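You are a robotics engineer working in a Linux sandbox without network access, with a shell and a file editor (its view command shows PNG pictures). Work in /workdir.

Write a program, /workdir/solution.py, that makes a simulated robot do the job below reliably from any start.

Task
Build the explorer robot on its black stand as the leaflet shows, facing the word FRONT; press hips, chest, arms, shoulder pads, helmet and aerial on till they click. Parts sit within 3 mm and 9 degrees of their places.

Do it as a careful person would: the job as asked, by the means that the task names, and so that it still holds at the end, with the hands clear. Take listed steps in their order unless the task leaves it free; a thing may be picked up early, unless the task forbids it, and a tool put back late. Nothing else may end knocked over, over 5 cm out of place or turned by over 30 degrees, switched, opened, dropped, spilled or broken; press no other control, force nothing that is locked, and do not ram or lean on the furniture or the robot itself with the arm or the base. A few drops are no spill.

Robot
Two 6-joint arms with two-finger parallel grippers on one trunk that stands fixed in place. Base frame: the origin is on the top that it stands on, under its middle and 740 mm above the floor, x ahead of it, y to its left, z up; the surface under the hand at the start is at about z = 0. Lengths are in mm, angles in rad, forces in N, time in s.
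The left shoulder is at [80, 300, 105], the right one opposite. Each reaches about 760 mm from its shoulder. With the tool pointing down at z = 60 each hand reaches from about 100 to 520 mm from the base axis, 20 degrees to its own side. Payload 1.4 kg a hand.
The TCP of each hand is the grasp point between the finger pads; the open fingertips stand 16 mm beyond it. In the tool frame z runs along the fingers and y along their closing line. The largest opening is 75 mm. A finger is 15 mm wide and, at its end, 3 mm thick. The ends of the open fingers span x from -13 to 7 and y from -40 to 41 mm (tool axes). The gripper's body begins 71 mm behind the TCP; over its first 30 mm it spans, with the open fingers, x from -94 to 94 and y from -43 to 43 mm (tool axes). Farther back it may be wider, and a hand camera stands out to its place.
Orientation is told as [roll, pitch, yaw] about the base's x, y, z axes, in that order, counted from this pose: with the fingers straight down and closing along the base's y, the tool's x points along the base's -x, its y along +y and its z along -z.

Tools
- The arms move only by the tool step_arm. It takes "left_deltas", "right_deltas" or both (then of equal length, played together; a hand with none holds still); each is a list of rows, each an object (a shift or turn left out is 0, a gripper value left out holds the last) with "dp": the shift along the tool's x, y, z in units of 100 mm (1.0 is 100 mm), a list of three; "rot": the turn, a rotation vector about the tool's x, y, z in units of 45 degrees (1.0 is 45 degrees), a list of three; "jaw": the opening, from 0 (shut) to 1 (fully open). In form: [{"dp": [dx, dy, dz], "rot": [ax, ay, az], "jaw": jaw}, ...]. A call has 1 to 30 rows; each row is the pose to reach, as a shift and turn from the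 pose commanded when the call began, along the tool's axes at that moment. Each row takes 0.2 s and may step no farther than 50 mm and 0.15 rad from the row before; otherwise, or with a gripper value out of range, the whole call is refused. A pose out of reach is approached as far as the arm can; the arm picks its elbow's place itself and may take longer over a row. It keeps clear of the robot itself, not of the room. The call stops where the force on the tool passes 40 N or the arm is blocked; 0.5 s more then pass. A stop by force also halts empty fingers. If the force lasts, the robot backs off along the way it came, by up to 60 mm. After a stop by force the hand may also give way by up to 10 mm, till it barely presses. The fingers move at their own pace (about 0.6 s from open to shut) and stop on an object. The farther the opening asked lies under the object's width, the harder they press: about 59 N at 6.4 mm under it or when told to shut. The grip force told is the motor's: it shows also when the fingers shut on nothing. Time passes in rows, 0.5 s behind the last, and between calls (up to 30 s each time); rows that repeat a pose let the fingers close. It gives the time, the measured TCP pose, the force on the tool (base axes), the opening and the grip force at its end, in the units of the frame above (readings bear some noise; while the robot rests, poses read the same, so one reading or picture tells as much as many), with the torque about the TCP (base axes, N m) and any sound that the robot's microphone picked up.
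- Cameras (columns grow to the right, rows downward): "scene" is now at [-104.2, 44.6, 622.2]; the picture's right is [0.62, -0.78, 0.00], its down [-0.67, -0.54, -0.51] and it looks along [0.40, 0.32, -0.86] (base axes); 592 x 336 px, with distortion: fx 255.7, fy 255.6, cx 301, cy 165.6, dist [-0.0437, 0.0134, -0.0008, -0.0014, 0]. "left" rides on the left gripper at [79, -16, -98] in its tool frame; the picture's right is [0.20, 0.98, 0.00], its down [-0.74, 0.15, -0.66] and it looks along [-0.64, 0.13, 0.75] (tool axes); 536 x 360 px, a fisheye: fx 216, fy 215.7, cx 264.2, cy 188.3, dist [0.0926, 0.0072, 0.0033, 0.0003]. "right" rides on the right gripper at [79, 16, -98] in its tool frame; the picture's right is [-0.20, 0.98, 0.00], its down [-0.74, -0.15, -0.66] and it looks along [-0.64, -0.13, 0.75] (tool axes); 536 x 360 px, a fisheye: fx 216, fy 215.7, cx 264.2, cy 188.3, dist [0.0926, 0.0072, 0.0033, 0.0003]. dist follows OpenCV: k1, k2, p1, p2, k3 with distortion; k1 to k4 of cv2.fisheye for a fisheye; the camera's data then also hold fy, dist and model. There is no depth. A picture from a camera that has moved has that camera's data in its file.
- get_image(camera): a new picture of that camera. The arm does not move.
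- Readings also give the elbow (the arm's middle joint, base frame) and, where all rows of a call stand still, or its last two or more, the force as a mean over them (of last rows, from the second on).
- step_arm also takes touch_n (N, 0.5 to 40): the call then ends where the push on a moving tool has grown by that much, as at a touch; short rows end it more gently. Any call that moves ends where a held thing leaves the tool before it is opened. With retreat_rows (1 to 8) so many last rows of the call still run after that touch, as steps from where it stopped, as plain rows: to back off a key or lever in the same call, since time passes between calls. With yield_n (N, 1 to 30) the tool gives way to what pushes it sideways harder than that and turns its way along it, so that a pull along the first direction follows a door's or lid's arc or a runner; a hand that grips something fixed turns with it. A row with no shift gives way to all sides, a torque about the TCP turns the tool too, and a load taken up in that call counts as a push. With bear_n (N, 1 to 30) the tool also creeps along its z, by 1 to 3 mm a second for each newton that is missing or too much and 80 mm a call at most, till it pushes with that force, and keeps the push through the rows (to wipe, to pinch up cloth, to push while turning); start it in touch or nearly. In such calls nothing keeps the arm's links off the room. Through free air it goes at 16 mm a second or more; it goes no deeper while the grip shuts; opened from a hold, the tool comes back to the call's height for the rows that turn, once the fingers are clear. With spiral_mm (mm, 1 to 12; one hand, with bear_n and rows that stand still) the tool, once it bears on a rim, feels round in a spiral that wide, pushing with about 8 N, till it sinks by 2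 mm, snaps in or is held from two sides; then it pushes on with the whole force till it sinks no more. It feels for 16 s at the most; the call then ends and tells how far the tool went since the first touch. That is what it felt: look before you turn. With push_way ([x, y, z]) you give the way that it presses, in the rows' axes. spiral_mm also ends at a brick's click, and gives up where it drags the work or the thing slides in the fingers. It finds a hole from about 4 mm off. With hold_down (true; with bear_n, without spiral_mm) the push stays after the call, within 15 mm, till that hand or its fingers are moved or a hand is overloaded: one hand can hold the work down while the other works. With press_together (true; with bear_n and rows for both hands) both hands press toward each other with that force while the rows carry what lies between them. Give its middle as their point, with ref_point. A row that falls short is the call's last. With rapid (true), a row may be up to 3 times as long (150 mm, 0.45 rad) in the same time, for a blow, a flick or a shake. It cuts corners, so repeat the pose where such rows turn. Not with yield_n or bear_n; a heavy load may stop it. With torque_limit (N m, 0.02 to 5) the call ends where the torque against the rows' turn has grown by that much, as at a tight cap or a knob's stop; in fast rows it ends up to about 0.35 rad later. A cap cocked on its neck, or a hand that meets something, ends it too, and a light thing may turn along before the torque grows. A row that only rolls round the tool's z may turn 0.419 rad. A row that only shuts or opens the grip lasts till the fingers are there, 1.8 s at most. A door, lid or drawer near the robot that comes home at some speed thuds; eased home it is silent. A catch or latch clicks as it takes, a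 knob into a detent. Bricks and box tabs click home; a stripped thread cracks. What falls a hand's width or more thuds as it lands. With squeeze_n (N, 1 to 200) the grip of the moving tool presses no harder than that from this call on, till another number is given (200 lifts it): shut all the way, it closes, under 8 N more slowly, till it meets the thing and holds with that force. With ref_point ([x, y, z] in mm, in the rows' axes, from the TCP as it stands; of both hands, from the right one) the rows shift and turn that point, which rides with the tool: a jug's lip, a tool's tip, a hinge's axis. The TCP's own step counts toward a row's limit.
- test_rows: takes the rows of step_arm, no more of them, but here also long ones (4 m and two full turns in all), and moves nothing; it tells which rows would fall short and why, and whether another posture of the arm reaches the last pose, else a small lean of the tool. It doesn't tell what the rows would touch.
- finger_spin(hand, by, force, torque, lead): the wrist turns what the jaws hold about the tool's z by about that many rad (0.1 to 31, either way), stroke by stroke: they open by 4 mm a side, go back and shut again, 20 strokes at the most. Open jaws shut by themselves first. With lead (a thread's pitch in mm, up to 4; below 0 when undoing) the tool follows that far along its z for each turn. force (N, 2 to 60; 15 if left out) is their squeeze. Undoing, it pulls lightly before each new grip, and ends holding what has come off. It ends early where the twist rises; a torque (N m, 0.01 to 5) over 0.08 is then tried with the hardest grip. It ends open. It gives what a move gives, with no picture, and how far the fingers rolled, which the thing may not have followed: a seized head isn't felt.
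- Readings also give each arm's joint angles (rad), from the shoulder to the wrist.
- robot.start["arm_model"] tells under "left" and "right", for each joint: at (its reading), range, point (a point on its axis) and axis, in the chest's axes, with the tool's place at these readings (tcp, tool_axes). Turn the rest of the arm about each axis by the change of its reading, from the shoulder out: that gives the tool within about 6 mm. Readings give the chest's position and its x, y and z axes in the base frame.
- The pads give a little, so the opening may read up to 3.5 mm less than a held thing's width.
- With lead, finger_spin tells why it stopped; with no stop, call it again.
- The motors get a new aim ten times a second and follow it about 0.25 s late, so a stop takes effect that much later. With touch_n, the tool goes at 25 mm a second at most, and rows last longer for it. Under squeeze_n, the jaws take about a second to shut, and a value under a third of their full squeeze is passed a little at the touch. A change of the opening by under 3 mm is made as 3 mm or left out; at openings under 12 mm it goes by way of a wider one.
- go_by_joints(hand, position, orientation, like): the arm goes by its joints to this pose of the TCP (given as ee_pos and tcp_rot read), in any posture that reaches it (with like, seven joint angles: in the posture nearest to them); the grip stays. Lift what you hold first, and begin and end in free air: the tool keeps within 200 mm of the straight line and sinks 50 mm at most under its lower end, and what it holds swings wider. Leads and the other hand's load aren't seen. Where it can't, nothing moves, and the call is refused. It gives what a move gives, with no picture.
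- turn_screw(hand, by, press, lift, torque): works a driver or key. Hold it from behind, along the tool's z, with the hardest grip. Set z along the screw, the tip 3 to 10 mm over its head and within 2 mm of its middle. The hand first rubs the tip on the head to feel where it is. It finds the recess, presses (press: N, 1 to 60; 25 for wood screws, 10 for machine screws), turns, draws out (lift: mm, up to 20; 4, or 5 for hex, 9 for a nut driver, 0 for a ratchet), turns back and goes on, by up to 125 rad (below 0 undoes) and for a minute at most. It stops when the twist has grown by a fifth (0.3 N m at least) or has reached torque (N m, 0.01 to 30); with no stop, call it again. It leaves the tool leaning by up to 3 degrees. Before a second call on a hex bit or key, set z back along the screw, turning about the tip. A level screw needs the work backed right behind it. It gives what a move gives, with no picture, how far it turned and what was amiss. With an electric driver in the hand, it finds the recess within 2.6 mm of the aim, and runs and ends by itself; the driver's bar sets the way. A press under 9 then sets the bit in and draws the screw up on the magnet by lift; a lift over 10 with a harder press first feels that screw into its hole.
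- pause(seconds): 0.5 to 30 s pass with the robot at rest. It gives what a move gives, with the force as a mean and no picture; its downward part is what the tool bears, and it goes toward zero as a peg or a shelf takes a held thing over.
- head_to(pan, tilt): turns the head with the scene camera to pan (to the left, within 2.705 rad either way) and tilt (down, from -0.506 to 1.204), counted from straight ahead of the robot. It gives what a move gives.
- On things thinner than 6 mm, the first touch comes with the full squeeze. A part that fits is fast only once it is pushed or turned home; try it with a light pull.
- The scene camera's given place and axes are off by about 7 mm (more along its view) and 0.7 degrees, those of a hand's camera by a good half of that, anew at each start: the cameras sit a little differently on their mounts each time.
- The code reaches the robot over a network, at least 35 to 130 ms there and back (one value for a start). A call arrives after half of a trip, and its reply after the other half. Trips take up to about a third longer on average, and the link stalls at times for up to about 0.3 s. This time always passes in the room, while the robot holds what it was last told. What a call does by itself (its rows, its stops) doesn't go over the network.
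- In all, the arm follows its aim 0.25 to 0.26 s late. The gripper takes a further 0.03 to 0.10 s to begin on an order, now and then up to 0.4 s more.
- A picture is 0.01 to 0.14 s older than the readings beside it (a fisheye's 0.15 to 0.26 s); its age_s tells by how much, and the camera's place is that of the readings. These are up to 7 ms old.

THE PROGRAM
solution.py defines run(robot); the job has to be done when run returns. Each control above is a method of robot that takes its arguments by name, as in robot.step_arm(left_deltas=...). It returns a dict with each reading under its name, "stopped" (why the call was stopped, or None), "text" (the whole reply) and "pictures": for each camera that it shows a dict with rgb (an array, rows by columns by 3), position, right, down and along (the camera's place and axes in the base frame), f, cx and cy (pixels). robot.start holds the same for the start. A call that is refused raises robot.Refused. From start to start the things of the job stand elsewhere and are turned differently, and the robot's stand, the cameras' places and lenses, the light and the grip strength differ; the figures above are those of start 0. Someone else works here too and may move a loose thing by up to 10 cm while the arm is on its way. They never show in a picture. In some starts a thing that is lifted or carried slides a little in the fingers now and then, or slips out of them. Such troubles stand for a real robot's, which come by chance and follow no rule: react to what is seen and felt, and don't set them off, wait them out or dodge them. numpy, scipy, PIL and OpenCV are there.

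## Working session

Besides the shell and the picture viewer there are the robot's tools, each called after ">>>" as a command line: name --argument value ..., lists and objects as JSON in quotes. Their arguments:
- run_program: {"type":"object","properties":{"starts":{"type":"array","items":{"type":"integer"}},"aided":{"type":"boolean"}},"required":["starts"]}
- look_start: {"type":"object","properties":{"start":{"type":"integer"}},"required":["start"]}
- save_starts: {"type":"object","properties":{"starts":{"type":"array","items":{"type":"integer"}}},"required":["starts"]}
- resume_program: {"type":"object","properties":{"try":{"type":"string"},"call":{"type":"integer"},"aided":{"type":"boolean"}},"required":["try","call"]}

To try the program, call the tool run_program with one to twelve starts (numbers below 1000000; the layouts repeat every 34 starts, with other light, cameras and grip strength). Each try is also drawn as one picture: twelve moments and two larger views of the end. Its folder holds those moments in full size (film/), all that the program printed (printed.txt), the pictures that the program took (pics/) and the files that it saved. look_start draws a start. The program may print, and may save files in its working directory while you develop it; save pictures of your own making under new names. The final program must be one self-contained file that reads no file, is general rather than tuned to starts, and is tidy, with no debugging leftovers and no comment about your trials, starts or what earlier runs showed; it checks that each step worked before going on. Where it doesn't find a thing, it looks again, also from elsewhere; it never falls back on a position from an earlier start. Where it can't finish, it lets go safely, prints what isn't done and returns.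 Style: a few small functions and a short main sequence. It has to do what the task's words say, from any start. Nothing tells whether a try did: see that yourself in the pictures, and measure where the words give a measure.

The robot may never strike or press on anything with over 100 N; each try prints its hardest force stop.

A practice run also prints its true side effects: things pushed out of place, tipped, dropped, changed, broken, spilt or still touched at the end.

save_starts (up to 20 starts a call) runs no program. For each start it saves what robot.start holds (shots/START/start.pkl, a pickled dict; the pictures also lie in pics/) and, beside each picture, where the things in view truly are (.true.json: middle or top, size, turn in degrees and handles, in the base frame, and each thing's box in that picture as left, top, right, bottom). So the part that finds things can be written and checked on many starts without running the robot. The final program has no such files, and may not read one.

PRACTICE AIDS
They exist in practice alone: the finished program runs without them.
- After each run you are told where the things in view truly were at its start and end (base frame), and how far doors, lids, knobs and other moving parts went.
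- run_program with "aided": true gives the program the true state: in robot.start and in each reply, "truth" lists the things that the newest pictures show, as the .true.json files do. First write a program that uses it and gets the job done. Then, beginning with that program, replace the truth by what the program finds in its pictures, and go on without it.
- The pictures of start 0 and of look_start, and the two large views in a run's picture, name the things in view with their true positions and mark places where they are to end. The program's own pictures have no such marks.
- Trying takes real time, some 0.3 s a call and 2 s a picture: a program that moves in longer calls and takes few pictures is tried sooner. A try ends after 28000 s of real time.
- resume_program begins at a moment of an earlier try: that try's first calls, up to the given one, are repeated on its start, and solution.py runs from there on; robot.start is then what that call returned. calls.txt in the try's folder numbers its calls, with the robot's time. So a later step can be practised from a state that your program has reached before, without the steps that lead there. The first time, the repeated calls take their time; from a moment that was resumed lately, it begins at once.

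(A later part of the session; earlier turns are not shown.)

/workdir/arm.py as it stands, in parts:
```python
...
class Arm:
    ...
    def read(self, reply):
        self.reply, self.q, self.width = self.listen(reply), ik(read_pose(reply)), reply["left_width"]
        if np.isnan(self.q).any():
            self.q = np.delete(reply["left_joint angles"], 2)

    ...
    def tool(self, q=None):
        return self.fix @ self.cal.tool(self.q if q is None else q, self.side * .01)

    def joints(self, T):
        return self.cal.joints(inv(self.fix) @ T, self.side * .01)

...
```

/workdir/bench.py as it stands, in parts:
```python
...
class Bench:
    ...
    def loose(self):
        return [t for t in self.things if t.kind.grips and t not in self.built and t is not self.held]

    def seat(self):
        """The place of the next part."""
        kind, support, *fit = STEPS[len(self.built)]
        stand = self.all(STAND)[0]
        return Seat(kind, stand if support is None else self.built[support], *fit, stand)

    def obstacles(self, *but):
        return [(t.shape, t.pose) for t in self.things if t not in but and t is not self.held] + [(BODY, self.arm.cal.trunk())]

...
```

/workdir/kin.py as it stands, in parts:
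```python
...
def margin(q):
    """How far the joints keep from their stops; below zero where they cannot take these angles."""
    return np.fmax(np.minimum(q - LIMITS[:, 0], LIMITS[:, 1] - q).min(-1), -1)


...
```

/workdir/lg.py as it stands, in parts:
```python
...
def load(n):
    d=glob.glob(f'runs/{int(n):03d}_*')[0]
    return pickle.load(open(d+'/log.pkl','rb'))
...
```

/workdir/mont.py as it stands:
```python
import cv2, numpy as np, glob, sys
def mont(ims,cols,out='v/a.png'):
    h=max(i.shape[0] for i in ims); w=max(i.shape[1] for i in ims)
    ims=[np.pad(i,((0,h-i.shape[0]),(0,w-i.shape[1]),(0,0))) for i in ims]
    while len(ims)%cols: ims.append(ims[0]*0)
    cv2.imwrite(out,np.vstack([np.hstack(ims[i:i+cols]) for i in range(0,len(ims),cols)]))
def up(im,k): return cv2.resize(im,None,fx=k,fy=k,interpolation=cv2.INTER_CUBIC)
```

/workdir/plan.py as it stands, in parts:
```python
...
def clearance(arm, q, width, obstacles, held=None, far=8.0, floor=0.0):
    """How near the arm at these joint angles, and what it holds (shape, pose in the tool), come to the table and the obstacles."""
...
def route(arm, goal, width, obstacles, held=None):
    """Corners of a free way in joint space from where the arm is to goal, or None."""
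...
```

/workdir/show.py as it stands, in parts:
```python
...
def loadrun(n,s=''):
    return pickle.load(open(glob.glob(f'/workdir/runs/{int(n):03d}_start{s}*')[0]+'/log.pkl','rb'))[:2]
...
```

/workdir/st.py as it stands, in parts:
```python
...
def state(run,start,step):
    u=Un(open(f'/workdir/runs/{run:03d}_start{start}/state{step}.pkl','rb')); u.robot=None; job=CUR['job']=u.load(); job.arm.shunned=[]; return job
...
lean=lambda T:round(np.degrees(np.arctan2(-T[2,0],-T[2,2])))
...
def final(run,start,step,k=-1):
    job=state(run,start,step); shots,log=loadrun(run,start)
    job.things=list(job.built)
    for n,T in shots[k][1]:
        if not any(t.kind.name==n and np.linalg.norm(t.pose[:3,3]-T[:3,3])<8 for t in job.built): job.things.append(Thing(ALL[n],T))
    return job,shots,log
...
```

```bash
cd /workdir; cat bench.py planner.py devrun.py
```

```text
from plan import *

def note(*words):
    print(*[np.round(w, 2) if isinstance(w, (float, np.ndarray)) else w for w in words])

def about_base(azimuth, radius, z, pitch, twist=0, roll=0):
    return pose(tool(azimuth, pitch, roll) @ rz(np.radians(twist)), rz(np.radians(azimuth)) @ [radius, 0, 0] + [60, 300, z])

# Tool poses about the arm's base from which its camera sees the whole work area.
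SURVEY = np.array([(8, 290, 185, 14, 0, 0), (-12, 250, 185, 12, 10, 0), (-38, 240, 185, 12, -10, 8), (-62, 300, 170, 10, 15, -8),
                   (-72, 190, 140, 0, 0, 0), (-45, 140, 130, 0, -20, 0), (-5, 150, 135, 0, -30, 10), (28, 250, 180, 12, -25, 0),
                   (34, 400, 180, 20, -30, -10), (22, 480, 195, 34, 0, 0), (6, 440, 200, 30, 15, 8), (-20, 360, 205, 22, 45, 0)])

class Seat:
    """A part's place on the thing that takes it."""

    def __init__(self, kind, support, offset, entry, click, facing):
        self.kind, self.support, self.offset, self.entry, self.click, self.facing = kind, support, offset, entry, click, facing

    def at(self, height=0.0):
        """The part's pose so high above its place; within the play of its peg it faces as the stand does."""
        T = self.support.pose @ pose(p=self.offset)
        return lifted(T @ pose(rz(np.clip(difference(self.facing.pose, T)[5], -.07, .07))), height)

    def height_of(self, thing):
        """How high above this place a thing is that has started on its peg or in its hole; else None."""
        x, y, z = apply(inv(self.at()) @ thing.pose, self.kind.mouth) - self.kind.mouth
        return z if thing.kind is self.kind and thing.upright and np.hypot(x, y) < 5 and -15 < z < self.entry - 3 else None

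class Bench:
    """What stands where, and the arm's ways between it."""

    def __init__(self, robot):
        self.arm, self.dice = Arm(robot), np.random.default_rng(0)
        self.things, self.built, self.held, self.in_hand, self.stale = [], [], None, None, False

    def all(self, kind):
        return [t for t in self.things if t.kind is kind]

    def loose(self):
        return [t for t in self.things if t.kind.grips and t not in self.built and t is not self.held]

    def seat(self):
        """The place of the next part."""
        kind, support, *fit = STEPS[len(self.built)]
        stand = self.all(STAND)[0]
        return Seat(kind, stand if support is None else self.built[support], *fit, stand)

    def obstacles(self, *but):
        return [(t.shape, t.pose) for t in self.things if t not in but and t is not self.held] + [(BODY, self.arm.cal.trunk())]

    def near(self, thing, pics):
        return in_the_way(self.obstacles(thing), thing.shape, thing.pose, pics)

    def travel(self, T, opening=None):
        arm = self.arm
        arm.fix = np.eye(4)
        goal = arm.joints(T)
        load = self.held and (self.held.shape, self.in_hand)
        way = route(arm, goal, max(arm.width, opening or 0), self.obstacles(), load) if margin(goal) > 0 else None
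        if way is None:
            raise Trouble("no free way")
        path = []
        for a, b in zip([arm.q] + way, way):
            n = int(np.abs(b - a) @ [500, 500, 400, 250, 200, 120] / 45) + 1
            path += [a + (b - a) * k / n for k in range(1, n + 1)]
        arm.follow(path, opening)

    def look(self):
        """A picture; where it shows bare table in a thing's place, the bench is marked for a new survey."""
        pic = self.arm.look()
        for thing in self.loose():
            uv, _, _, area = pixels_over(pic, thing.shape, thing.pose, 200)
            if len(uv) * area > 200 and np.median(likeness(sample(pic.tints, uv)[:, None], np.array([MAT, WOOD]), 1).max(1)) > .6:
                note("  gone?", thing.kind.name, len(uv) * area)
                self.stale = True
        return pic

    def first_survey(self):
        arm, pics = self.arm, []
        arm.follow([raised(arm.q, height) for height in (140, 160, 180)], rest=0)
        for k, place in enumerate(SURVEY):
            arm.follow([ik(about_base(*place))], (50, 25, 8, 35, 75)[k % 5])
            pics.append(arm.snap())
        self.take_stock(arm.calibrate(pics), False)

    def survey(self, pics):
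        """Looks over the work area again, from other places than before, adding to these pictures."""
        arm = self.arm
        nearer = lambda place: np.linalg.norm(about_base(*place)[:3, 3] - arm.tool()[:3, 3])
        for place in np.roll(SURVEY, -np.argmin([nearer(place) for place in SURVEY]), 0):
            for _ in range(12):
                T = arm.cal.trunk() @ about_base(*place + self.dice.uniform(-1, 1, 6) * [10, 50, 25, 8, 25, 10])
                q = arm.joints(T)
                if margin(q) > .05 and clearance(arm, q, OPEN, self.obstacles(), far=31) > 30:
                    self.travel(T, self.dice.choice([5, 40, OPEN]))
                    pics.append(arm.look())
                    break
        self.take_stock(pics, True)

    def take_stock(self, pics, fallen, doubted=None):
        """Keeps the things that the pictures still show in their places, and looks for all others."""
        self.stale = False
        body = [(BODY, self.arm.cal.trunk())]
        scene = Scene(pics, body + [(t.shape, t.pose) for t in self.built])
        was, self.things = self.things, list(self.built)
        for thing in was:
            if thing not in self.built and (thing.kind is LEAFLET or thing not in (doubted or was) or scene.confirms(thing, was)):
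                self.things.append(scene.add(thing))
        if not self.all(STAND):
            self.things += scene.find([STAND], 80, 6)
        if self.all(STAND) and not self.all(LEAFLET):
            self.things += scene.find_leaflet(self.all(STAND)[0])
        if fallen and self.all(STAND) and (seat := self.seat()).kind in self.missing():
            self.things += scene.find_among(seat.kind, [seat.at(height) for height in np.arange(0, seat.entry, 3)])
        self.things += scene.find([kind for kind in self.missing() if kind not in (STAND, LEAFLET, FLAG, LANTERN)])
        for rack, kind in itertools.product(self.all(RACK), {FLAG, LANTERN} & set(self.missing())):
            self.things += scene.find_among(kind, [rack.pose @ pose(rz(yaw), (0, y, RACK_FLOOR)) for y in (-32, 32)
                                                   for yaw in np.radians(np.arange(0, 360 / kind.turns, 15))])
        if fallen:
            self.things += scene.find([kind for kind in self.missing() if kind.grips], 16, 12, True)
        for thing in set(self.loose()) - set(was) if self.all(STAND) else ():
            if thing.upright:
                period = 2 * np.pi / thing.kind.turns
                thing.pose = thing.pose @ pose(rz(period * np.rint(difference(self.all(STAND)[0].pose, thing.pose)[5] / period)))
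        note("found", len(self.things), "missing", [kind.name for kind in self.missing()])

    def missing(self):
        kinds = [STAND, LEAFLET, RACK] + [step[0] for step in STEPS]
        for thing in self.things:
            kinds.remove(thing.kind)
        return kinds
from bench import *

Plan = namedtuple("Plan", "cost first last width opening before ending goal")

def cheapest_chain(costs):
    """Costs are by pose (the start, the end, then any places on the table) and grasp. Gives the cost of the best way
    from start to end, and its pairs of pose and grasp. If there are places, it leads over one to three of them."""
    to_go, layers, ways = costs[1], [], []
    for _ in range(3 if len(costs) > 2 else 1):
        if len(costs) > 2:
            leaving = costs[2:] + to_go
            arriving = costs[2:] + leaving.min(1)[:, None] + 10
            layers.insert(0, (arriving.argmin(0), leaving.argmin(1)))
            to_go = arriving.min(0)
        k = (costs[0] + to_go).argmin()
        total, way = costs[0, k] + to_go[k], [(0, k)]
        for place_of, grasp_from in layers:
            n = place_of[k]
            way += [(n + 2, k), (n + 2, grasp_from[n])]
            k = grasp_from[n]
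        ways.append((total, way + [(1, k)]))
    return min(ways)

class Planner(Bench):
    """Chooses grasps, and places on the table where a part can be gripped anew."""

    def access(self, thing, at, G, width):
        """How the open hand gets at a thing that stands at a pose: cost, opening and the pose that it comes from."""
        others, T = self.obstacles(thing), at @ G
        q = self.arm.joints(T)
        for extra, need, cost in ((26, 5, 0), (16, 3, 1), (10, 1.5, 4)):
            opening = min(width + extra, OPEN)
            if margin(q) > .04 and clearance(self.arm, q, opening, others, floor=need + 1.5, far=need + .1) > need:
                before = way_out(self.arm, T, opening, others + [(thing.shape, at)], 1.4)
                if before is not None:
                    return cost, opening, before

    def release(self, thing, seat, G, width):
        """How far above its seat a part held thus has to be let go: cost and height."""
        others = self.obstacles(thing)
        free = lambda h: min(clearance(self.arm, self.arm.joints(seat.at(h) @ G), w, others, far=6) for w in (width, width + 8))
        poses = [seat.at() @ G, seat.at(seat.entry + 20) @ G, seat.at(seat.entry + 20) @ seat.kind.lean @ G]
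        if comfort(self.arm, np.array(poses)).max() == np.inf or free(seat.entry) < 2:
            return None
        for height in range(0, 1 if seat.click else min(53, int(seat.entry) - 6), 4):
            gap = free(height)
            if gap > (4 if height > 8 else 1.5) and way_out(self.arm, seat.at(height) @ G, width + 8, others, 1.4) is not None:
                return height / 15 + (6 - gap), height

    def choose(self, thing, end, finish, limit, places=()):
        """The first move of the best way that brings a thing to the pose end, where finish(G, width) has to agree to the grasp."""
        holds, spins, poses = grasps(thing.kind), thing.kind.spins, [thing.pose, end, *places]
        plain = np.array([g.G for g in holds])
        costs = np.array([[comfort(self.arm, T @ S @ plain) for S in spins] for T in poses], np.float32)
        costs += [g.drawback / 2 for g in holds]
        costs[1] *= 2 if places else 1
        least, found = costs.min(1), {}
        while len(found) < 4000:
            total, way = cheapest_chain(least)
            way = [(n, costs[n, :, k].argmin(), k) for n, k in way]
            unchecked = [link for link in way[-1:] + way if link not in found]
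            if total > limit:
                return None
            if not unchecked:
                (_, i, k), (n, j, _) = way[:2]
                return Plan(total, spins[i] @ plain[k], spins[j] @ plain[k], holds[k].width, *found[way[0]][1:], found[way[1]][1], poses[n])
            n, i, k = link = unchecked[0]
            G, width = spins[i] @ plain[k], holds[k].width
            found[link] = holds[k].fits and (finish(G, width) if n == 1 else self.access(thing, poses[n], G, width))
            costs[link if holds[k].fits else (..., k)] += found[link][0] - (1 if places else .2) if found[link] else np.inf
            least[:, k] = costs[:, :, k].min(1)

    def plan_mount(self, thing, seat, limit=50):
        return self.choose(thing, seat.at(seat.entry), lambda G, width: self.release(thing, seat, G, width), limit)

    def plan_move(self, thing, goal, limit=50):
        return self.choose(thing, goal, lambda G, width: self.access(thing, goal, G, width), limit)

    def plan_regrasp(self, thing, limit=120):
        """The move to a place on the table from which the thing will be easier to mount."""
        later, places = self.imagined(self.turn_of(thing), thing), self.places(thing)
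        seat = later.seat()
        return places and self.choose(thing, seat.at(seat.entry), lambda G, width: later.release(thing, seat, G, width), limit, places)

    def spots(self, thing):
        """A few free places in front of the arm, the roomiest and handiest first."""
        trunk, found, spots = self.arm.cal.trunk(), [], []
        for radius, azimuth in itertools.product(range(170, 460, 35), range(-45, 44, 8)):
            p = apply(trunk, about_base(azimuth, radius, 0, 0)[:3, 3]) * [1, 1, 0]
            column = p + [[0, 0, z] for z in (5, 30, 60, 120, 160)]
            room = min(shape.gap(T, column).min() for shape, T in self.obstacles(thing)) - thing.shape.radius
            if room > 8:
                found.append((min(room, 60) / 15 - abs(radius - 270) / 60 - abs(azimuth) / 20, tuple(p)))
        for _, spot in sorted(found, reverse=True):
            if all(np.linalg.norm(np.subtract(spot, other)) > 60 for other in spots):
                spots.append(spot)
        return spots[:4]

    def places(self, thing):
        """Poses in which the thing could be set down; one that stands is kept standing."""
        kind, spots = thing.kind, self.spots(thing)
        rests = [T for T, lean in kind.rests if (lean > .15 if T[2, 2] > .99 else lean > .11 and not thing.upright)][:8]
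        return [pose(rz(yaw), spot) @ pose(p=-apply(T, kind.shape.middle) * [1, 1, 0]) @ T for spot in spots for T in rests
                for yaw in np.radians(np.arange(0, 360 / (kind.turns if T[2, 2] > .99 else 1), 20))]

    def imagined(self, steps, thing, alone=False):
        """The bench as it will be when so many steps are done; if alone, without loose parts but this thing."""
        twin = copy.copy(self)
        twin.things, twin.built = list(self.things), list(self.built)
        while len(twin.built) < steps:
            part = Thing(twin.seat().kind, twin.seat().at())
            used = [t for t in twin.loose() if t.kind is part.kind and t is not thing][:1]
            twin.things = [t for t in twin.things if t not in used] + [part]
            twin.built.append(part)
        twin.things = [t for t in twin.things if not alone or t is thing or t not in twin.loose()]
        return twin

    def turn_of(self, thing):
        return next(k for k in range(len(self.built), len(STEPS)) if STEPS[k][0] is thing.kind)

    def bearing(self, point):
        """Azimuth (degrees) and distance of a point from the arm's base."""
        x, y, _ = apply(inv(self.arm.cal.trunk()), point) - BASE
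        return np.degrees(np.arctan2(y, x)), np.hypot(x, y)

    def radius(self, thing):
        return self.bearing(thing.middle)[1]

    def way_to(self, thing, limit=14):
        """A grasp that lifts the thing, or else a pinch that draws it nearer."""
        return self.choose(thing, thing.pose, lambda G, width: (0, 0), limit) or (self.radius(thing) > 450 and self.pinch(thing, limit))

    def pinches(self, thing):
        """Tool poses, up to the very end of the arm's reach, that catch some of a thing between the fingertips."""
        x, y, _ = thing.middle - apply(self.arm.cal.trunk(), BASE)
        filling, found = apply(thing.pose, thing.kind.inside), []
        for slant, lean, twist, height in itertools.product((0, -7, 7, -14, 14), range(44, 68, 3), range(0, -36, -5), range(8, 34, 3)):
            R = tool(np.degrees(np.arctan2(y, x)) + slant, lean) @ rz(np.radians(twist))
            poses = np.array([pose(R, thing.middle * [1, 1, 0] + height * Z - R @ [1, 0, 14.7])] * 17)
            poses[:, :3, 3] += np.outer(range(10, -24, -2), unit(R[:, 2] * [1, 1, 0]))
            for T in poses[ik(inv(self.arm.cal.trunk()) @ poses)[:, 2] - self.arm.cal.x[2] > .38][:1]:
                local = apply(inv(T), filling)
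                caught = local[(np.abs(local[:, 0]) < 4.5) & (np.abs(local[:, 2] - 3) < 10)]
                if len(caught) > 30:
                    low, high = np.percentile(caught, [3, 97], axis=0)
                    cost = max(0, 15 - (high - low)[2]) + 12 * abs(R[2, 1]) + max(0, 8 - (high - low)[0]) + abs(slant) / 14
                    found.append((cost, T @ pose(p=Y * (low + high)[1] / 2), (high - low)[1]))
        return sorted(found, key=lambda option: option[0])

    def pinch(self, thing, limit):
        """The best free pinch; the plan's last pose is where the tool draws the thing to."""
        arm = self.arm
        free = lambda q, opening, others, need: margin(q) > .05 and clearance(arm, q, opening, others, far=need + .1, floor=need - 2) > need
        for cost, T, width in self.pinches(thing):
            if cost < limit and width < OPEN - 20 and free(arm.joints(T), width + 20, self.obstacles(), 2):
                way = between(T, pose(p=-140 * unit(T[:3, 2] * [1, 1, 0])) @ T, 14.1)
                way = list(itertools.takewhile(lambda U: free(arm.joints(lifted(U, 2)), width + 20, self.obstacles(thing), 4), way))
                before = way_out(arm, T, width + 20, self.obstacles(), 2)
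                if before is not None and len(way) > 4:
                    return Plan(cost, inv(thing.pose) @ T, inv(thing.pose) @ way[-2], width, width + 20, before, None, None)

    def blocker(self, thing):
        """The nearest loose part that keeps the hand from a thing."""
        plan = self.imagined(len(self.built), thing, True).way_to(thing, 25)
        poses = [thing.pose @ plan.first, thing.pose @ plan.last, plan.before] if plan else []
        blockers = [t for t in self.loose() if t is not thing
                    and any(clearance(self.arm, self.arm.joints(T), plan.opening, [(t.shape, t.pose)], floor=20) < 6 for T in poses)]
        return min(blockers, key=self.radius, default=None)
import sys, os, json, pickle, time, traceback
sys.path.insert(0,'/workdir')
from job import *
np.set_printoptions(precision=2,suppress=True,linewidth=200)
KINDS={'purple boot':BOOT,'white shin':SHIN,'grey thigh':THIGH,'black waist':WAIST,'blue air tank':TANK,'grey backpack':BACKPACK,'flag':FLAG,'yellow lantern':LANTERN,
 'white hip block':HIPS,'purple chest':CHEST,'orange shoulder pad':PAD,'white helmet':HELMET,'orange aerial':AERIAL,'figure stand':STAND}
LEAF=LEAFLET
def from_truth(n):
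    out=[]
    for t in json.load(open(f'/workdir/runs/007_start{n}/truth.json')):
        k=KINDS.get(t['name'])
        if t['name']=='white arm': k=LEFT_ARM if t['centre'][0]<330 else RIGHT_ARM
        yaw=t['yaw']
        if k is None and t['name']!='leaflet': continue
        if t['name']=='leaflet': k=LEAF; yaw=t['yaw']
        R=rz(np.radians(yaw)); T=pose(R,np.array(t['centre'])-R@k.shape.middle); T[2,3]=t['foot_top_z'][0]
        out.append(Thing(k,T))
        if k is LANTERN: out.append(Thing(RACK,pose(R,[*(np.array(t['centre'])+R@[0,32,0])[:2],0])))
    return out
class Logger:
    def __init__(s,robot): s.r=robot; s.start=robot.start; s.log=[]
    def __getattr__(s,name):
        f=getattr(s.r,name)
        def g(**kw):
            r=f(**kw); s.log.append((name,kw,{k:v for k,v in r.items() if k!='pictures'})); return r
        return g
ALL={k.name:k for k in list(globals().values()) if isinstance(k,Kind)}
class Pk(pickle.Pickler):
    def persistent_id(s,o):
        if isinstance(o,Kind): return ('k',o.name)
        if isinstance(o,Shape):
            for k in ALL.values():
                if k.shape is o: return ('s',k.name)
        if isinstance(o,Logger): return ('r',0)
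class Un(pickle.Unpickler):
    def persistent_load(s,i): return s.robot if i[0]=='r' else ALL[i[1]] if i[0]=='k' else ALL[i[1]].shape
SHOTS=[]; CUR={}; T0=time.time()
_look=Arm.look
def logged(self):
    job=CUR['job']; p=_look(self); c=copy.copy(p); c.rgb=p.rgb.astype(np.uint8); c.tints=None
    SHOTS.append((c,[(t.kind.name,t.pose.copy()) for t in job.things],job.held and job.held.kind.name,job.in_hand,len(job.arm.robot.log))); return p
Arm.look=logged
def save_state(job,step):
    Pk(open(f'state{step}.pkl','wb')).dump(job); print('%d %s (call %d) wall %d cpu %d'%(step,STEPS[step][0].name,len(job.arm.robot.log)+CUR.get('base',0),time.time()-T0,time.process_time()))
def resume(robot,run,step,base):
    start=os.getcwd().split('_')[-1]
    u=Un(open(f'/workdir/runs/{run:03d}_{start}/state{step}.pkl','rb')); u.robot=Logger(robot); job=CUR['job']=u.load(); CUR['base']=base; return job
def setup(robot):
    job=CUR['job']=Job(Logger(robot))
    job.first_survey()
    return job
def gauge(job,truth):
    t=next(t for t in truth if t['name']=='figure stand'); R=rz(np.radians(t['yaw'])); T=pose(R,np.array(t['centre'])-R@STAND.shape.middle); T[2,3]=0
    return T@inv(job.all(STAND)[0].pose)
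def drive(robot,first=0,last=20,res=None):
    go(resume(robot,*res) if res else setup(robot),first,last)
def go(job,first,last):
    try:
        for step in range(first,last):
            save_state(job,step)
            if not job.complete(step): break
    except Exception: traceback.print_exc(file=sys.stdout)
    finish(job); print(' '*1500)
def finish(job):
    pickle.dump((SHOTS,job.arm.robot.log),open('log.pkl','wb'))
```

```bash
cd /workdir; ls runs | tr '\n' ' '; echo; grep -c "left the tool" runs/*/printed.txt | grep -v ":0"; grep -H "SLID" runs/0[23]*/printed.txt | head -20; grep -H "^step" runs/03[0-3]*/printed.txt | cut -c1-170 | head -70
```

```text
002_start1 003_start0 004_start0 005_start0 006_start1 007_start0 007_start1 007_start2 007_start3 007_start4 007_start5 007_start6 007_start7 008_start0 009_start0 010_start0 011_start0 012_start0 012_start2 013_start0 013_start2 014_start0 015_start2 016_start3 017_start3 018_start7 019_start0 019_start1 019_start2 019_start3 019_start4 019_start5 019_start6 019_start7 020_start0 020_start2 020_start3 020_start4 021_start0 021_start2 021_start3 021_start4 022_start0 023_start0 024_start0 025_start2 026_start0 027_start2 028_start2 029_start2 030_start2 031_start2 032_start2 033_start0 033_start1 033_start3 033_start5 034_start0 035_start2 036_start0 037_start3 038_start3 039_start3 
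runs/017_start3/printed.txt:1
runs/020_start4/printed.txt:1
runs/033_start1/printed.txt:2
runs/021_start0/printed.txt:  SLID 0.29 0.37 [-0.52 -0.31 -0.01 -1.09  1.25 -0.04]
runs/021_start0/printed.txt:  SLID 0.31 0.39 [-1.55 -1.21 -0.08 -2.62  3.   -0.08]
runs/021_start2/printed.txt:  SLID 0.23 0.29 [-0.35  0.41  0.47  1.1   1.03 -0.  ]
runs/021_start2/printed.txt:  SLID 0.27 0.4 [-0.24 -0.09 -0.09 -1.44  1.42  0.01]
runs/021_start3/printed.txt:  SLID 0.21 0.27 [-0.09  0.02 -0.61  0.8   0.86 -0.01]
runs/021_start3/printed.txt:  SLID 0.17 0.23 [ 0.48 -0.12  2.76 -0.37  0.24 -0.01]
runs/021_start3/printed.txt:  SLID 0.24 0.31 [-0.54 -0.77  0.18 -1.81  1.66 -0.01]
runs/021_start4/printed.txt:  SLID 0.23 0.29 [ 0.04  0.03 -0.49  0.71  0.76  0.02]
runs/021_start4/printed.txt:  SLID 0.26 0.33 [-0.17  0.22 -0.4   0.79  0.81  0.02]
runs/021_start4/printed.txt:  SLID 0.28 0.38 [-0.45 -0.37 -0.15 -1.99  1.85  0.01]
runs/021_start4/printed.txt:  SLID 0.14 0.18 [-0.47 -0.44 -0.29 -1.13  1.2  -0.03]
runs/025_start2/printed.txt:  SLID 0.29 0.36 [-0.4   0.34 -0.15  1.07  1.1   0.01]
runs/025_start2/printed.txt:  SLID 0.28 0.4 [ 2.03 -1.41 -0.76 -0.51 -0.5  -0.01]
runs/033_start0/printed.txt:  SLID 0.3 0.4 [-0.35 -0.34  0.07 -1.44  1.62  0.  ]
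runs/033_start0/printed.txt:  SLID 0.28 0.35 [-0.11 -0.35 -0.08 -1.57  1.92 -0.06]
runs/033_start0/printed.txt:  SLID 0.29 0.4 [ 1.89 -1.19 -0.93 -0.69 -0.73 -0.  ]
runs/033_start0/printed.txt:  SLID 0.25 0.33 [ 2.72 -0.66 -1.08 -0.45 -1.11 -0.  ]
runs/033_start1/printed.txt:  SLID 0.22 0.28 [-0.27  0.2  -0.36  0.77  0.8   0.01]
runs/033_start1/printed.txt:  SLID 0.22 0.28 [ 0.    0.18 -0.58  0.92  0.87 -0.  ]
runs/033_start1/printed.txt:  SLID 0.16 0.2 [-0.36  0.09 -1.68  0.99  0.97  0.02]
runs/033_start0/printed.txt:step 8: the helmet does not stand where it was put
runs/033_start0/printed.txt:step 18: the aerial cannot be brought to its place
runs/033_start0/printed.txt:step 18: the aerial cannot be brought to its place
runs/033_start0/printed.txt:step 18: the aerial cannot be brought to its place
runs/033_start0/printed.txt:step 18: the aerial cannot be brought to its place
runs/033_start0/printed.txt:step 18: the aerial cannot be brought to its place
runs/033_start0/printed.txt:step 18: the aerial cannot be brought to its place
runs/033_start0/printed.txt:step 18: the aerial cannot be brought to its place
runs/033_start0/printed.txt:step 18: the aerial cannot be brought to its place
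runs/033_start0/printed.txt:step 18: the aerial cannot be brought to its place
runs/033_start0/printed.txt:step 18: the aerial cannot be brought to its place
runs/033_start1/printed.txt:step 9: stopped in row 6 (left hand): the held thing left the tool; the commanded pose is now the measured one
runs/033_start1/printed.txt:step 10: there is no way to grip the helmet
runs/033_start1/printed.txt:step 10: stopped in row 29 (left hand): the held thing left the tool; the commanded pose is now the measured one
runs/033_start1/printed.txt:step 13: no free way
runs/033_start1/printed.txt:step 15: the tank is not home
runs/033_start1/printed.txt:step 16: the tank cannot be brought to its place
runs/033_start1/printed.txt:step 16: the tank cannot be brought to its place
runs/033_start1/printed.txt:step 16: the tank cannot be brought to its place
runs/033_start1/printed.txt:step 16: the tank cannot be brought to its place
runs/033_start1/printed.txt:step 16: the tank cannot be brought to its place
runs/033_start1/printed.txt:step 16: the tank cannot be brought to its place
runs/033_start1/printed.txt:step 16: the tank cannot be brought to its place
runs/033_start1/printed.txt:step 16: the tank cannot be brought to its place
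runs/033_start1/printed.txt:step 16: the tank cannot be brought to its place
runs/033_start1/printed.txt:step 16: the tank cannot be brought to its place
runs/033_start3/printed.txt:step 11: no free way
runs/033_start3/printed.txt:step 19: no free way
runs/033_start5/printed.txt:step 10: a straight move is out of reach
runs/033_start5/printed.txt:step 11: the left arm or a part near it is not where it was
runs/033_start5/printed.txt:step 11: the left arm is not home
runs/033_start5/printed.txt:step 13: a pose was out of reach
runs/033_start5/printed.txt:step 13: stopped in row 27 (left hand): the arm was blocked (arm near the robot's body); the commanded pose is now the measured one
runs/033_start5/printed.txt:step 18: the aerial is not home
runs/033_start5/printed.txt:step 18: the aerial cannot be brought to its place
runs/033_start5/printed.txt:step 18: the aerial cannot be brought to its place
runs/033_start5/printed.txt:step 18: the aerial cannot be brought to its place
runs/033_start5/printed.txt:step 18: the aerial cannot be brought to its place
runs/033_start5/printed.txt:step 18: the aerial cannot be brought to its place
runs/033_start5/printed.txt:step 18: the aerial cannot be brought to its place
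runs/033_start5/printed.txt:step 18: the aerial cannot be brought to its place
runs/033_start5/printed.txt:step 18: the aerial cannot be brought to its place
runs/033_start5/printed.txt:step 18: the aerial cannot be brought to its place
```

```bash
cd /workdir; cat t55.py why.py st.py t10.py sm.sh pr.sh; ls shots | tr '\n' ' '
```

```text
from st import *
kinds=[BOOT,SHIN,THIGH,HIPS,WAIST,CHEST,RIGHT_ARM,PAD,BACKPACK,TANK,HELMET,AERIAL,FLAG,LANTERN]
if len(sys.argv)>1: kinds=[k for k in kinds if k.name[:4] in sys.argv[1].split(',')]
rng=np.random.default_rng(0)
for kind in kinds:
    step=next(i for i,s in enumerate(STEPS) if s[0] is kind); job=state(33,3,step); t=[t for t in job.loose() if t.kind is kind][0]
    job.things=[x for x in job.things if x not in job.loose() or x is t]; out=[]; t0=time.time()
    for T,l in kind.rests:
        if l<.08: continue
        res=''
        for yaw in (10,55,100,190):
            t.pose=pose(rz(np.radians(yaw)),(330,420,0))@pose(p=-apply(T,kind.shape.middle)*[1,1,0])@T
            p=job.plan_mount(t,job.seat(),30); p=p or job.plan_regrasp(t)
            res+=' %d'%p.cost if p else ' W' if job.way_to(t,25) else ' X'
        out.append('(%s) %.2f:%s'%(' '.join('%.1f'%v for v in T[2,:3]).replace('-0.0','0').replace('.0',''),l,res))
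    print(kind.name,'%ds'%(time.time()-t0),'; '.join(out),flush=True)
from st import *
import collections
def why(job,t,n=8):
    rows=[]
    for g in grasps(t.kind):
        for S in t.kind.spins:
            rows.append((t.pose@S@g.G,g))
    c=comfort(job.arm,np.array([r[0] for r in rows])); print(len(rows),'finite',np.isfinite(c).sum())
    cnt=collections.Counter(); best=[]
    for k in np.argsort(c)[:min(400,np.isfinite(c).sum())]:
        T,g=rows[k]; q=job.arm.joints(T)
        if not g.fits: cnt['nofit']+=1; continue
        gaps={o.kind.name:clearance(job.arm,q,g.width+10,[(o.shape,o.pose)],floor=50) for o in job.things if o is not t}; gaps['floor']=clearance(job.arm,q,g.width+10,[],floor=.5)
        w=min(gaps,key=gaps.get); cnt[w if gaps[w]<1.5 else 'ok']+=1; best.append((gaps[w],w,round(c[k],1),lean(T),bool(gaps[w]>1.5 and job.access(t,t.pose,inv(t.pose)@T,g.width))))
    print(dict(cnt),[(round(float(b[0]),1),*b[1:]) for b in sorted(best)[::-1][:3]])
if __name__=='__main__':
    job,shots,log=final(33,1,15); t=[t for t in job.loose() if t.kind is TANK][0]; print(t.pose); why(job,t)
from show import *
def state(run,start,step):
    u=Un(open(f'/workdir/runs/{run:03d}_start{start}/state{step}.pkl','rb')); u.robot=None; job=CUR['job']=u.load(); job.arm.shunned=[]; return job
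def listing(job):
    for t in job.things:
        if t not in job.built: print('  ',t.kind.name,t.pose[:3,3].round(0),'up',t.pose[2,:3].round(1),'yaw %d'%np.degrees(np.arctan2(t.pose[1,0],t.pose[0,0])),'az/r %d %d'%job.bearing(t.middle))
lean=lambda T:round(np.degrees(np.arctan2(-T[2,0],-T[2,2])))
def tellplan(p,T=None): print(p and ('cost %.1f w %d'%(p.cost,p.width),p.goal is not None and p.goal[:3,3].round(),p.first[:3,3].round()))
def final(run,start,step,k=-1):
    job=state(run,start,step); shots,log=loadrun(run,start)
    job.things=list(job.built)
    for n,T in shots[k][1]:
        if not any(t.kind.name==n and np.linalg.norm(t.pose[:3,3]-T[:3,3])<8 for t in job.built): job.things.append(Thing(ALL[n],T))
    return job,shots,log
def live(job,shot):
    p=copy.copy(shot[0]); p.rgb=p.rgb.astype(np.float32); tint(p,job.arm.mat_colour); p.blockers=p.blockers[:1]; return p
from off import *
import glob
lean=lambda T:round(np.degrees(np.arctan2(-T[2,0],-T[2,2])))
class Dry(Job):
    def move(s,thing,goal):
        p=s.plan_move(thing,goal); print('  ',len(s.built),'move',thing.kind.name,goal[:2,3].round(),'up',goal[2,:3].round(1),'cost %.1f'%p.cost,'w',p.width,'lean',lean(thing.pose@p.first),lean(goal@p.last)); thing.pose=goal
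    def drag(s,thing,p):
        print('  ',len(s.built),'drag',thing.kind.name,'r %.0f'%s.radius(thing),'cost %.1f tilt %.2f w %.0f'%(p.cost,(thing.pose@p.first)[2,1],p.width),'tip z %.0f'%apply(thing.pose@p.first,[1,0,14.7])[2]); thing.pose=thing.pose@p.last@inv(p.first)
    def mount(s,thing,seat):
        b=s.plan_mount(thing,seat); T=seat.at()@b.last
        if b.cost>8 or V: print('  ',len(s.built),seat.kind.name,'cost %.1f'%b.cost,'w',b.width,'lean',lean(T),'at',b.last[:3,3].round(),'rel',b.ending,'yaw',round(np.degrees(np.arctan2(T[1,1],T[0,1]))-90))
        thing.pose=seat.at(); s.built.append(thing)
def dry(n):
    f=f'/workdir/dry{n}.pkl'
    if not os.path.exists(f):
        arm,pics=load_survey(n); job=Job.__new__(Job); job.arm=arm; job.things=[]; job.built=[]; job.held=None; job.dice=np.random.default_rng(0)
        job.take_stock(arm.calibrate(pics),False); Pk(open(f,'wb')).dump(job)
    job=Un(open(f,'rb')).load(); job.__class__=Dry; job.arm.shunned=[]; return job
V='-v' in sys.argv
if __name__=='__main__':
  for n in [int(a) for a in sys.argv[1:] if a!='-v']:
    job=dry(n); print('start',n); t0=time.time()
    for step in range(20):
        try: job.build()
        except Trouble as e: print('  FAIL',step,repr(e)); break
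    print('  t %.0f'%(time.time()-t0),flush=True)
#!/bin/bash
# summary of a run: sm.sh RUN
for d in /workdir/runs/$(printf %03d $1)_start*; do echo "== ${d##*start}"; grep -E "^(step|[0-9]+ |Trace|[A-Za-z]*Error|not done|Not done)" $d/printed.txt | cut -c1-100 | uniq -c | awk '$2~/^[0-9]+$/{sub(/\)/,"",$(NF-4)); printf "%s:%s ", $2, $(NF-4); next}{n=$1; $1=""; print "\n   " $0 (n>1?" x" n:"")}END{print ""}'; done
#!/bin/bash
# compact print of a run's log: pr.sh RUN [from-regex] [start] [to-regex]
f=$(ls -d /workdir/runs/$(printf %03d $1)_start${3}*|head -1)/printed.txt
sed -n "/${2:-.}/,/${4:-NEVER}/p" $f | sed 's/  */ /g; s/\[ /[/g; s/ \]/]/g; s/\(\[[^]]*\]\)/\1/g; s/\([0-9]\.[0-9]\)[0-9]\{2,\}/\1/g' | python3 -c "
import sys,re
for l in sys.stdin:
    l=re.sub(r'\[([^\]\']*)\]',lambda m:'['+' '.join(('%.1f'%float(x)).replace('-0.0','0').replace('.0','') for x in m.group(1).split())+']' if re.fullmatch(r'[-0-9. e]*',m.group(1)) else m.group(0),l.rstrip())
    if l: print(l[:170])"
0 1 10 11 12 13 14 15 16 17 18 19 2 3 4 5 6 7 9 
```

```bash
cd /workdir; python3 - <<'E'
import json,glob,numpy as np
for n in [0,1,2,3,4,5,6,7,9,10,11,12,13,14,15,16,17,18,19]:
    seen={}
    for f in glob.glob(f'shots/{n}/**/*.true.json',recursive=True)+glob.glob(f'runs/007_start{n}/truth.json'):
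        d=json.load(open(f)); d=d if isinstance(d,list) else d.get('things',d)
        for t in d:
            c=t.get('centre') or t.get('middle') or t.get('top')
            if c and c[1]>-215: seen[(t['name'],round(c[0]),round(c[1]))]=(np.hypot(c[0]-60,c[1]-300),t.get('yaw'))
    far=sorted(seen.items(),key=lambda kv:-kv[1][0])[:4]
    print(n,len(seen),[(k[0].split()[-1],k[1],k[2],round(v[0])) for k,v in far])
E
sed -n '/^17 aerial/,$p' runs/033_start0/printed.txt | head -8 | cut -c1-150; grep -n pinch runs/033*/printed.txt | cut -c1-150
```

```text
0 22 [('helmet', 766, 509, 736), ('aerial', 771, 325, 711), ('leaflet', 611, 107, 584), ('chest', 637, 381, 583)]
1 22 [('helmet', 732, 554, 718), ('aerial', 730, 437, 684), ('leaflet', 592, 53, 587), ('arm', 590, 538, 581)]
2 22 [('aerial', 754, 427, 706), ('leaflet', 619, 91, 597), ('helmet', 610, 519, 592), ('chest', 643, 371, 587)]
3 22 [('helmet', 700, 460, 660), ('aerial', 706, 336, 647), ('chest', 646, 375, 591), ('leaflet', 591, 82, 574)]
4 22 [('aerial', 759, 403, 707), ('helmet', 678, 555, 669), ('chest', 697, 285, 637), ('arm', 641, 477, 607)]
5 21 [('aerial', 700, 544, 685), ('helmet', 709, 457, 668), ('arm', 617, 527, 601), ('chest', 644, 394, 592)]
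6 21 [('aerial', 773, 378, 717), ('helmet', 672, 490, 641), ('chest', 694, 317, 634), ('arm', 524, 595, 550)]
7 22 [('helmet', 680, 455, 639), ('aerial', 651, 503, 625), ('leaflet', 606, 90, 585), ('chest', 639, 363, 582)]
9 16 [('chest', 645, 343, 587), ('waist', 529, 475, 501), ('shin', 533, 204, 483), ('arm', 448, 500, 437)]
10 16 [('arm', 613, 484, 583), ('chest', 632, 370, 576), ('shin', 558, 214, 505), ('thigh', 545, 279, 485)]
11 16 [('chest', 705, 256, 646), ('arm', 647, 372, 591), ('block', 546, 501, 526), ('thigh', 546, 275, 487)]
12 16 [('chest', 680, 358, 623), ('arm', 607, 548, 601), ('thigh', 571, 258, 513), ('shin', 506, 337, 448)]
13 16 [('chest', 653, 379, 598), ('arm', 609, 497, 583), ('thigh', 594, 291, 534), ('waist', 552, 417, 506)]
14 16 [('chest', 656, 365, 600), ('thigh', 552, 200, 502), ('waist', 538, 421, 493), ('arm', 481, 533, 481)]
15 16 [('arm', 585, 568, 589), ('chest', 634, 376, 579), ('waist', 595, 285, 535), ('shin', 521, 324, 462)]
16 16 [('arm', 664, 453, 623), ('chest', 674, 320, 614), ('thigh', 485, 140, 454), ('shin', 499, 331, 440)]
17 16 [('chest', 648, 371, 592), ('arm', 581, 561, 583), ('waist', 583, 293, 523), ('shin', 537, 348, 479)]
18 16 [('chest', 645, 365, 589), ('arm', 525, 590, 548), ('waist', 561, 448, 522), ('shin', 551, 240, 495)]
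19 16 [('chest', 673, 261, 614), ('block', 651, 426, 604), ('arm', 529, 598, 556), ('thigh', 588, 352, 531)]
17 aerial (call 721) wall 1101 cpu 266
step 18: the aerial cannot be brought to its place
found 23 missing []
step 18: the aerial cannot be brought to its place
found 23 missing []
step 18: the aerial cannot be brought to its place
found 23 missing []
step 18: the aerial cannot be brought to its place
runs/033_start0/printed.txt:81:  pinch aerial 16.53 tilt -0.43 tip z 13.02 6.9 0.0 by 126.0
runs/033_start0/printed.txt:96:  pinch helmet 5.3 tilt -0.44 tip z 21.1 26.22 32.8 by 126.0
runs/033_start1/printed.txt:146:  pinch helmet 4.35 tilt -0.36 tip z 16.73 29.39 32.7 by 126.0
runs/033_start1/printed.txt:157:  pinch aerial 0.0 tilt 0.0 tip z 14.0 37.85 3.0 by 126.0
runs/033_start3/printed.txt:98:  pinch helmet 2.5 tilt -0.0 tip z 23.0 27.4 0.0 by 56.0
runs/033_start3/printed.txt:100:  pinch helmet 0.5 tilt 0.0 tip z 20.0 26.43 33.5 by 126.0
runs/033_start5/printed.txt:154:  pinch helmet 0.0 tilt -0.0 tip z 8.0 29.23 31.0 by 126.0
runs/033_start5/printed.txt:183:  pinch aerial 3.94 tilt -0.07 tip z 10.95 10.57 0.0 by 126.0
runs/033_start5/printed.txt:186:  pinch aerial 0.55 tilt -0.0 tip z 8.0 13.39 14.6 by 126.0
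```

```bash
cd /workdir; for s in 1 3; do grep -B5 -A6 "no free way" runs/033_start$s/printed.txt | sed 's/  */ /g' | cut -c1-130; echo ====; done; cat show.py idx.py | head -60
```

```text
 gripped -1.1 share 0.23 in hand [-0.69 0.24 1.5 -0.2 -0.3 -0.13]
 seen shoulder pad 0.35 [-0.14 0.36 0. -0. 0. -0.37]
 plan 7.481568 w 28 lean 44.0
 seen shoulder pad 0.32 [ 0.59 0.57 -0. 0. 0. 0.75]
 gripped -1.0 share 0.28 in hand [ 0.23 0.46 1.11 -2.05 -0.04 -2.25]
step 13: no free way
found 23 missing []
 plan 11.408323 w 28 lean 44.0
 seen shoulder pad 0.37 [-0.85 -0.42 -0. 0. 0. 0.37]
 gripped -1.0 share 0.38 in hand [ 1.84 0.14 0.31 -0.08 -0.15 -0.02]
 S 0.23 0.23 [0.48 0.09 0.56] at [ 2.4 -0.23 19.73] rot [-0.09 -0.32 -0.56]
 SLID 0.16 0.22 [-1.57 -1.68 0. -3.19 3.07 -0.04]
====
 gripped -1.8 share 0.2 in hand [-0.16 -0.47 0.1 0.12 -0.07 -0.45]
 seen left arm 0.17 [-2.17 0.89 -0. 0. -0. -0.34]
 plan 7.3451004 w 18 lean 44.0
 seen left arm 0.19 [-0.85 -2.02 0. -0. -0. -1.96]
 gripped -1.0 share 0.23 in hand [-2.53 -0.29 0.59 0.26 -0.46 -0.42]
step 11: no free way
found 23 missing []
 plan 10.913462 w 18 lean 52.0
 seen left arm 0.14 [-1.09 -0.34 0. 0. 0. -0.54]
 gripped -1.0 share 0.21 in hand [3.06 0.31 0.83 0.14 0.29 0.11]
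 S 0.21 0.3 [0.02 0.18 0.77] at [ 3.15 1.08 19.12] rot [-0.13 -4.35 -0.58]
 S 0.21 0.27 [-0.07 0.05 0.24] at [ 0.59 -1.92 4.89] rot [ 0.62 -3.09 -0.06]
--
 down [-0.49 0.08 1.8 ] [ 2.3 -1.7 2.2] rot [0.33 0.25 0.04]
 press 22 [ 1.74 -1.71 -3.14] [ 3.1 1.2 15.8] 8 0 rot [-0.07 -0.45 0.11]
 mounted 0.27 [ 0.25 -0.18 0.78 -0. 0.01 1.01]
18 flag (call 1081) wall 1344 cpu 202
 plan 5.2013845 w 8 lean 27.43
step 19: no free way
found 23 missing []
 plan 9.37419 w 8 lean 27.66
 seen flag 0.05 [-0.25 2.25 0.03 1.5 1. -0.72]
 gripped -1.0 share 0.13 in hand [-2.55 -0.29 0.52 0.66 0.79 -1.16]
 S 0.24 0.25 [-0.04 0.1 -1.54] at [ 0.9 -2.58 17.51] rot [-0.65 -0.04 0.25]
 S 0.24 0.26 [-0.24 -0.09 -1.45] at [ 1.52 -1.02 4.89] rot [0.63 0.48 0.16]
====
from devrun import *
from look import virt
from mont import *
import glob
def loadrun(n,s=''):
    return pickle.load(open(glob.glob(f'/workdir/runs/{int(n):03d}_start{s}*')[0]+'/log.pkl','rb'))[:2]
def overlay(shot,k=2):
    p,things,held,in_hand,idx=shot[:5]
    im=up(p.rgb[:,:,::-1].copy(),k); p=copy.copy(p); p.rgb=p.rgb.astype(np.float32)
    L=[(ALL[n].shape,T) for n,T in things if n!=held and n in ALL]
    if held: L.append((ALL[held].shape,p.tool@in_hand))
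    p.blockers=p.blockers[:1]
    for s,T in L:
        if np.linalg.norm(T[:3,3]-p.pose[:3,3])>330 or not p.shows(p.project(apply(T,s.middle)),-40): continue
        for u in Outline(s,T,p,[o for o in L if o[1] is not T],3).uv: cv2.circle(im,(int((u[0]+.5)*k*8-4),int((u[1]+.5)*k*8-4)),6,(0,255,255),-1,cv2.LINE_AA,3)
    return im
if __name__=='__main__':
    shots,log=loadrun(*sys.argv[1].split(':'))
    ims=[overlay(shots[int(i)])[80:640,236:836] for i in sys.argv[2:]]
    print(len(shots)); mont(ims,min(3,len(ims)))
from show import *
shots,log=loadrun(*sys.argv[1].split(':'))
a,b=int(sys.argv[2]),int(sys.argv[3])
print(' '.join('%d@%d:%s'%(i,s[4],(s[2] or '-')[:6].replace(' ','')) for i,s in enumerate(shots) if a<=s[4]<=b))
```

```bash
cd /workdir; cat > t57.py <<'E'
from st import *
def gaps(job,q,w,load):
    g={o.kind.name:clearance(job.arm,q,w,[(o.shape,o.pose)],load,far=25,floor=50) for o in job.things if o is not job.held}; g['floor']=clearance(job.arm,q,w,[],load,far=25)
    g['body']=clearance(job.arm,q,w,job.obstacles()[-1:],load,far=25,floor=50)
    return {k:round(float(v),1) for k,v in g.items() if v<22}
for run,start,step in (33,3,10),(33,1,12):
    job=state(run,start,step); shots,log=loadrun(run,start); seat=job.seat()
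    i=next(i for i,s in enumerate(shots) if s[2]==seat.kind.name and s[4]>int(open(f'runs/033_start{start}/printed.txt').read().split(f'\n{step} ')[1].split('call ')[1].split(')')[0])) if 0 else None
    c0=int(open(f'runs/033_start{start}/printed.txt').read().split(f'\n{step} ')[1].split('call ')[1].split(')')[0])
    print([(i,s[4],s[2]) for i,s in enumerate(shots) if c0<=s[4]<c0+45])
E
python3 t57.py
```

```text
[(81, 440, None), (82, 443, None), (83, 446, None), (84, 451, 'left arm'), (85, 455, None), (86, 458, None), (87, 461, None), (88, 470, None), (89, 472, None), (90, 474, None), (91, 476, None), (92, 478, None), (93, 480, None), (94, 482, None), (95, 484, None)]
[(153, 603, None), (154, 606, None), (155, 609, None), (156, 612, 'shoulder pad'), (157, 616, None), (158, 619, None), (159, 622, None), (160, 631, None), (161, 633, None), (162, 635, None), (163, 637, None), (164, 639, None), (165, 641, None), (166, 643, None), (167, 645, None), (168, 647, None)]
```

```bash
cd /workdir; cat > t57.py <<'E'
from st import *
def gaps(job,q,w,load):
    g={o.kind.name:clearance(job.arm,q,w,[(o.shape,o.pose)],load,far=25,floor=50) for o in job.things if o is not job.held}; g['floor']=clearance(job.arm,q,w,[],load,far=25)
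    g['body']=clearance(job.arm,q,w,job.obstacles()[-1:],load,far=25,floor=50)
    return {k:round(float(v),1) for k,v in g.items() if v<22}
for run,start,step,i in (33,3,10,87),(33,1,12,159):
    job,shots,log=final(run,start,step,i-1); seat=job.seat(); arm=job.arm
    t=min([t for t in job.loose() if t.kind is seat.kind],key=lambda t:np.linalg.norm(t.middle-shots[i][0].tool[:3,3]))
    job.held=t; job.in_hand=inv(shots[i][0].tool)@t.pose
    arm.read({**log[shots[i][4]][2],'heard':''}); arm.fix=np.eye(4); load=(t.shape,job.in_hand)
    goal=arm.joints(seat.at(seat.entry+20)@seat.kind.lean@inv(job.in_hand))
    print(arm.q,margin(goal),goal,gaps(job,arm.q,arm.width,load),gaps(job,goal,arm.width,load))
    print(route(arm,goal,arm.width,job.obstacles(),load) if margin(goal)>0 else None)
E
python3 t57.py
```

```text
[-0.157 -0.037  2.124  0.361  1.869  0.387] 0.10202229282801412 [0.482 0.133 1.317 1.434 2.193 1.191] {'right arm': 15.0} {'chest': 3.5}
None
[ 0.193 -0.265  2.495  0.389  2.107  0.736] -1.0 [nan nan nan nan nan nan] {'left arm': 15.3} {}
None
```

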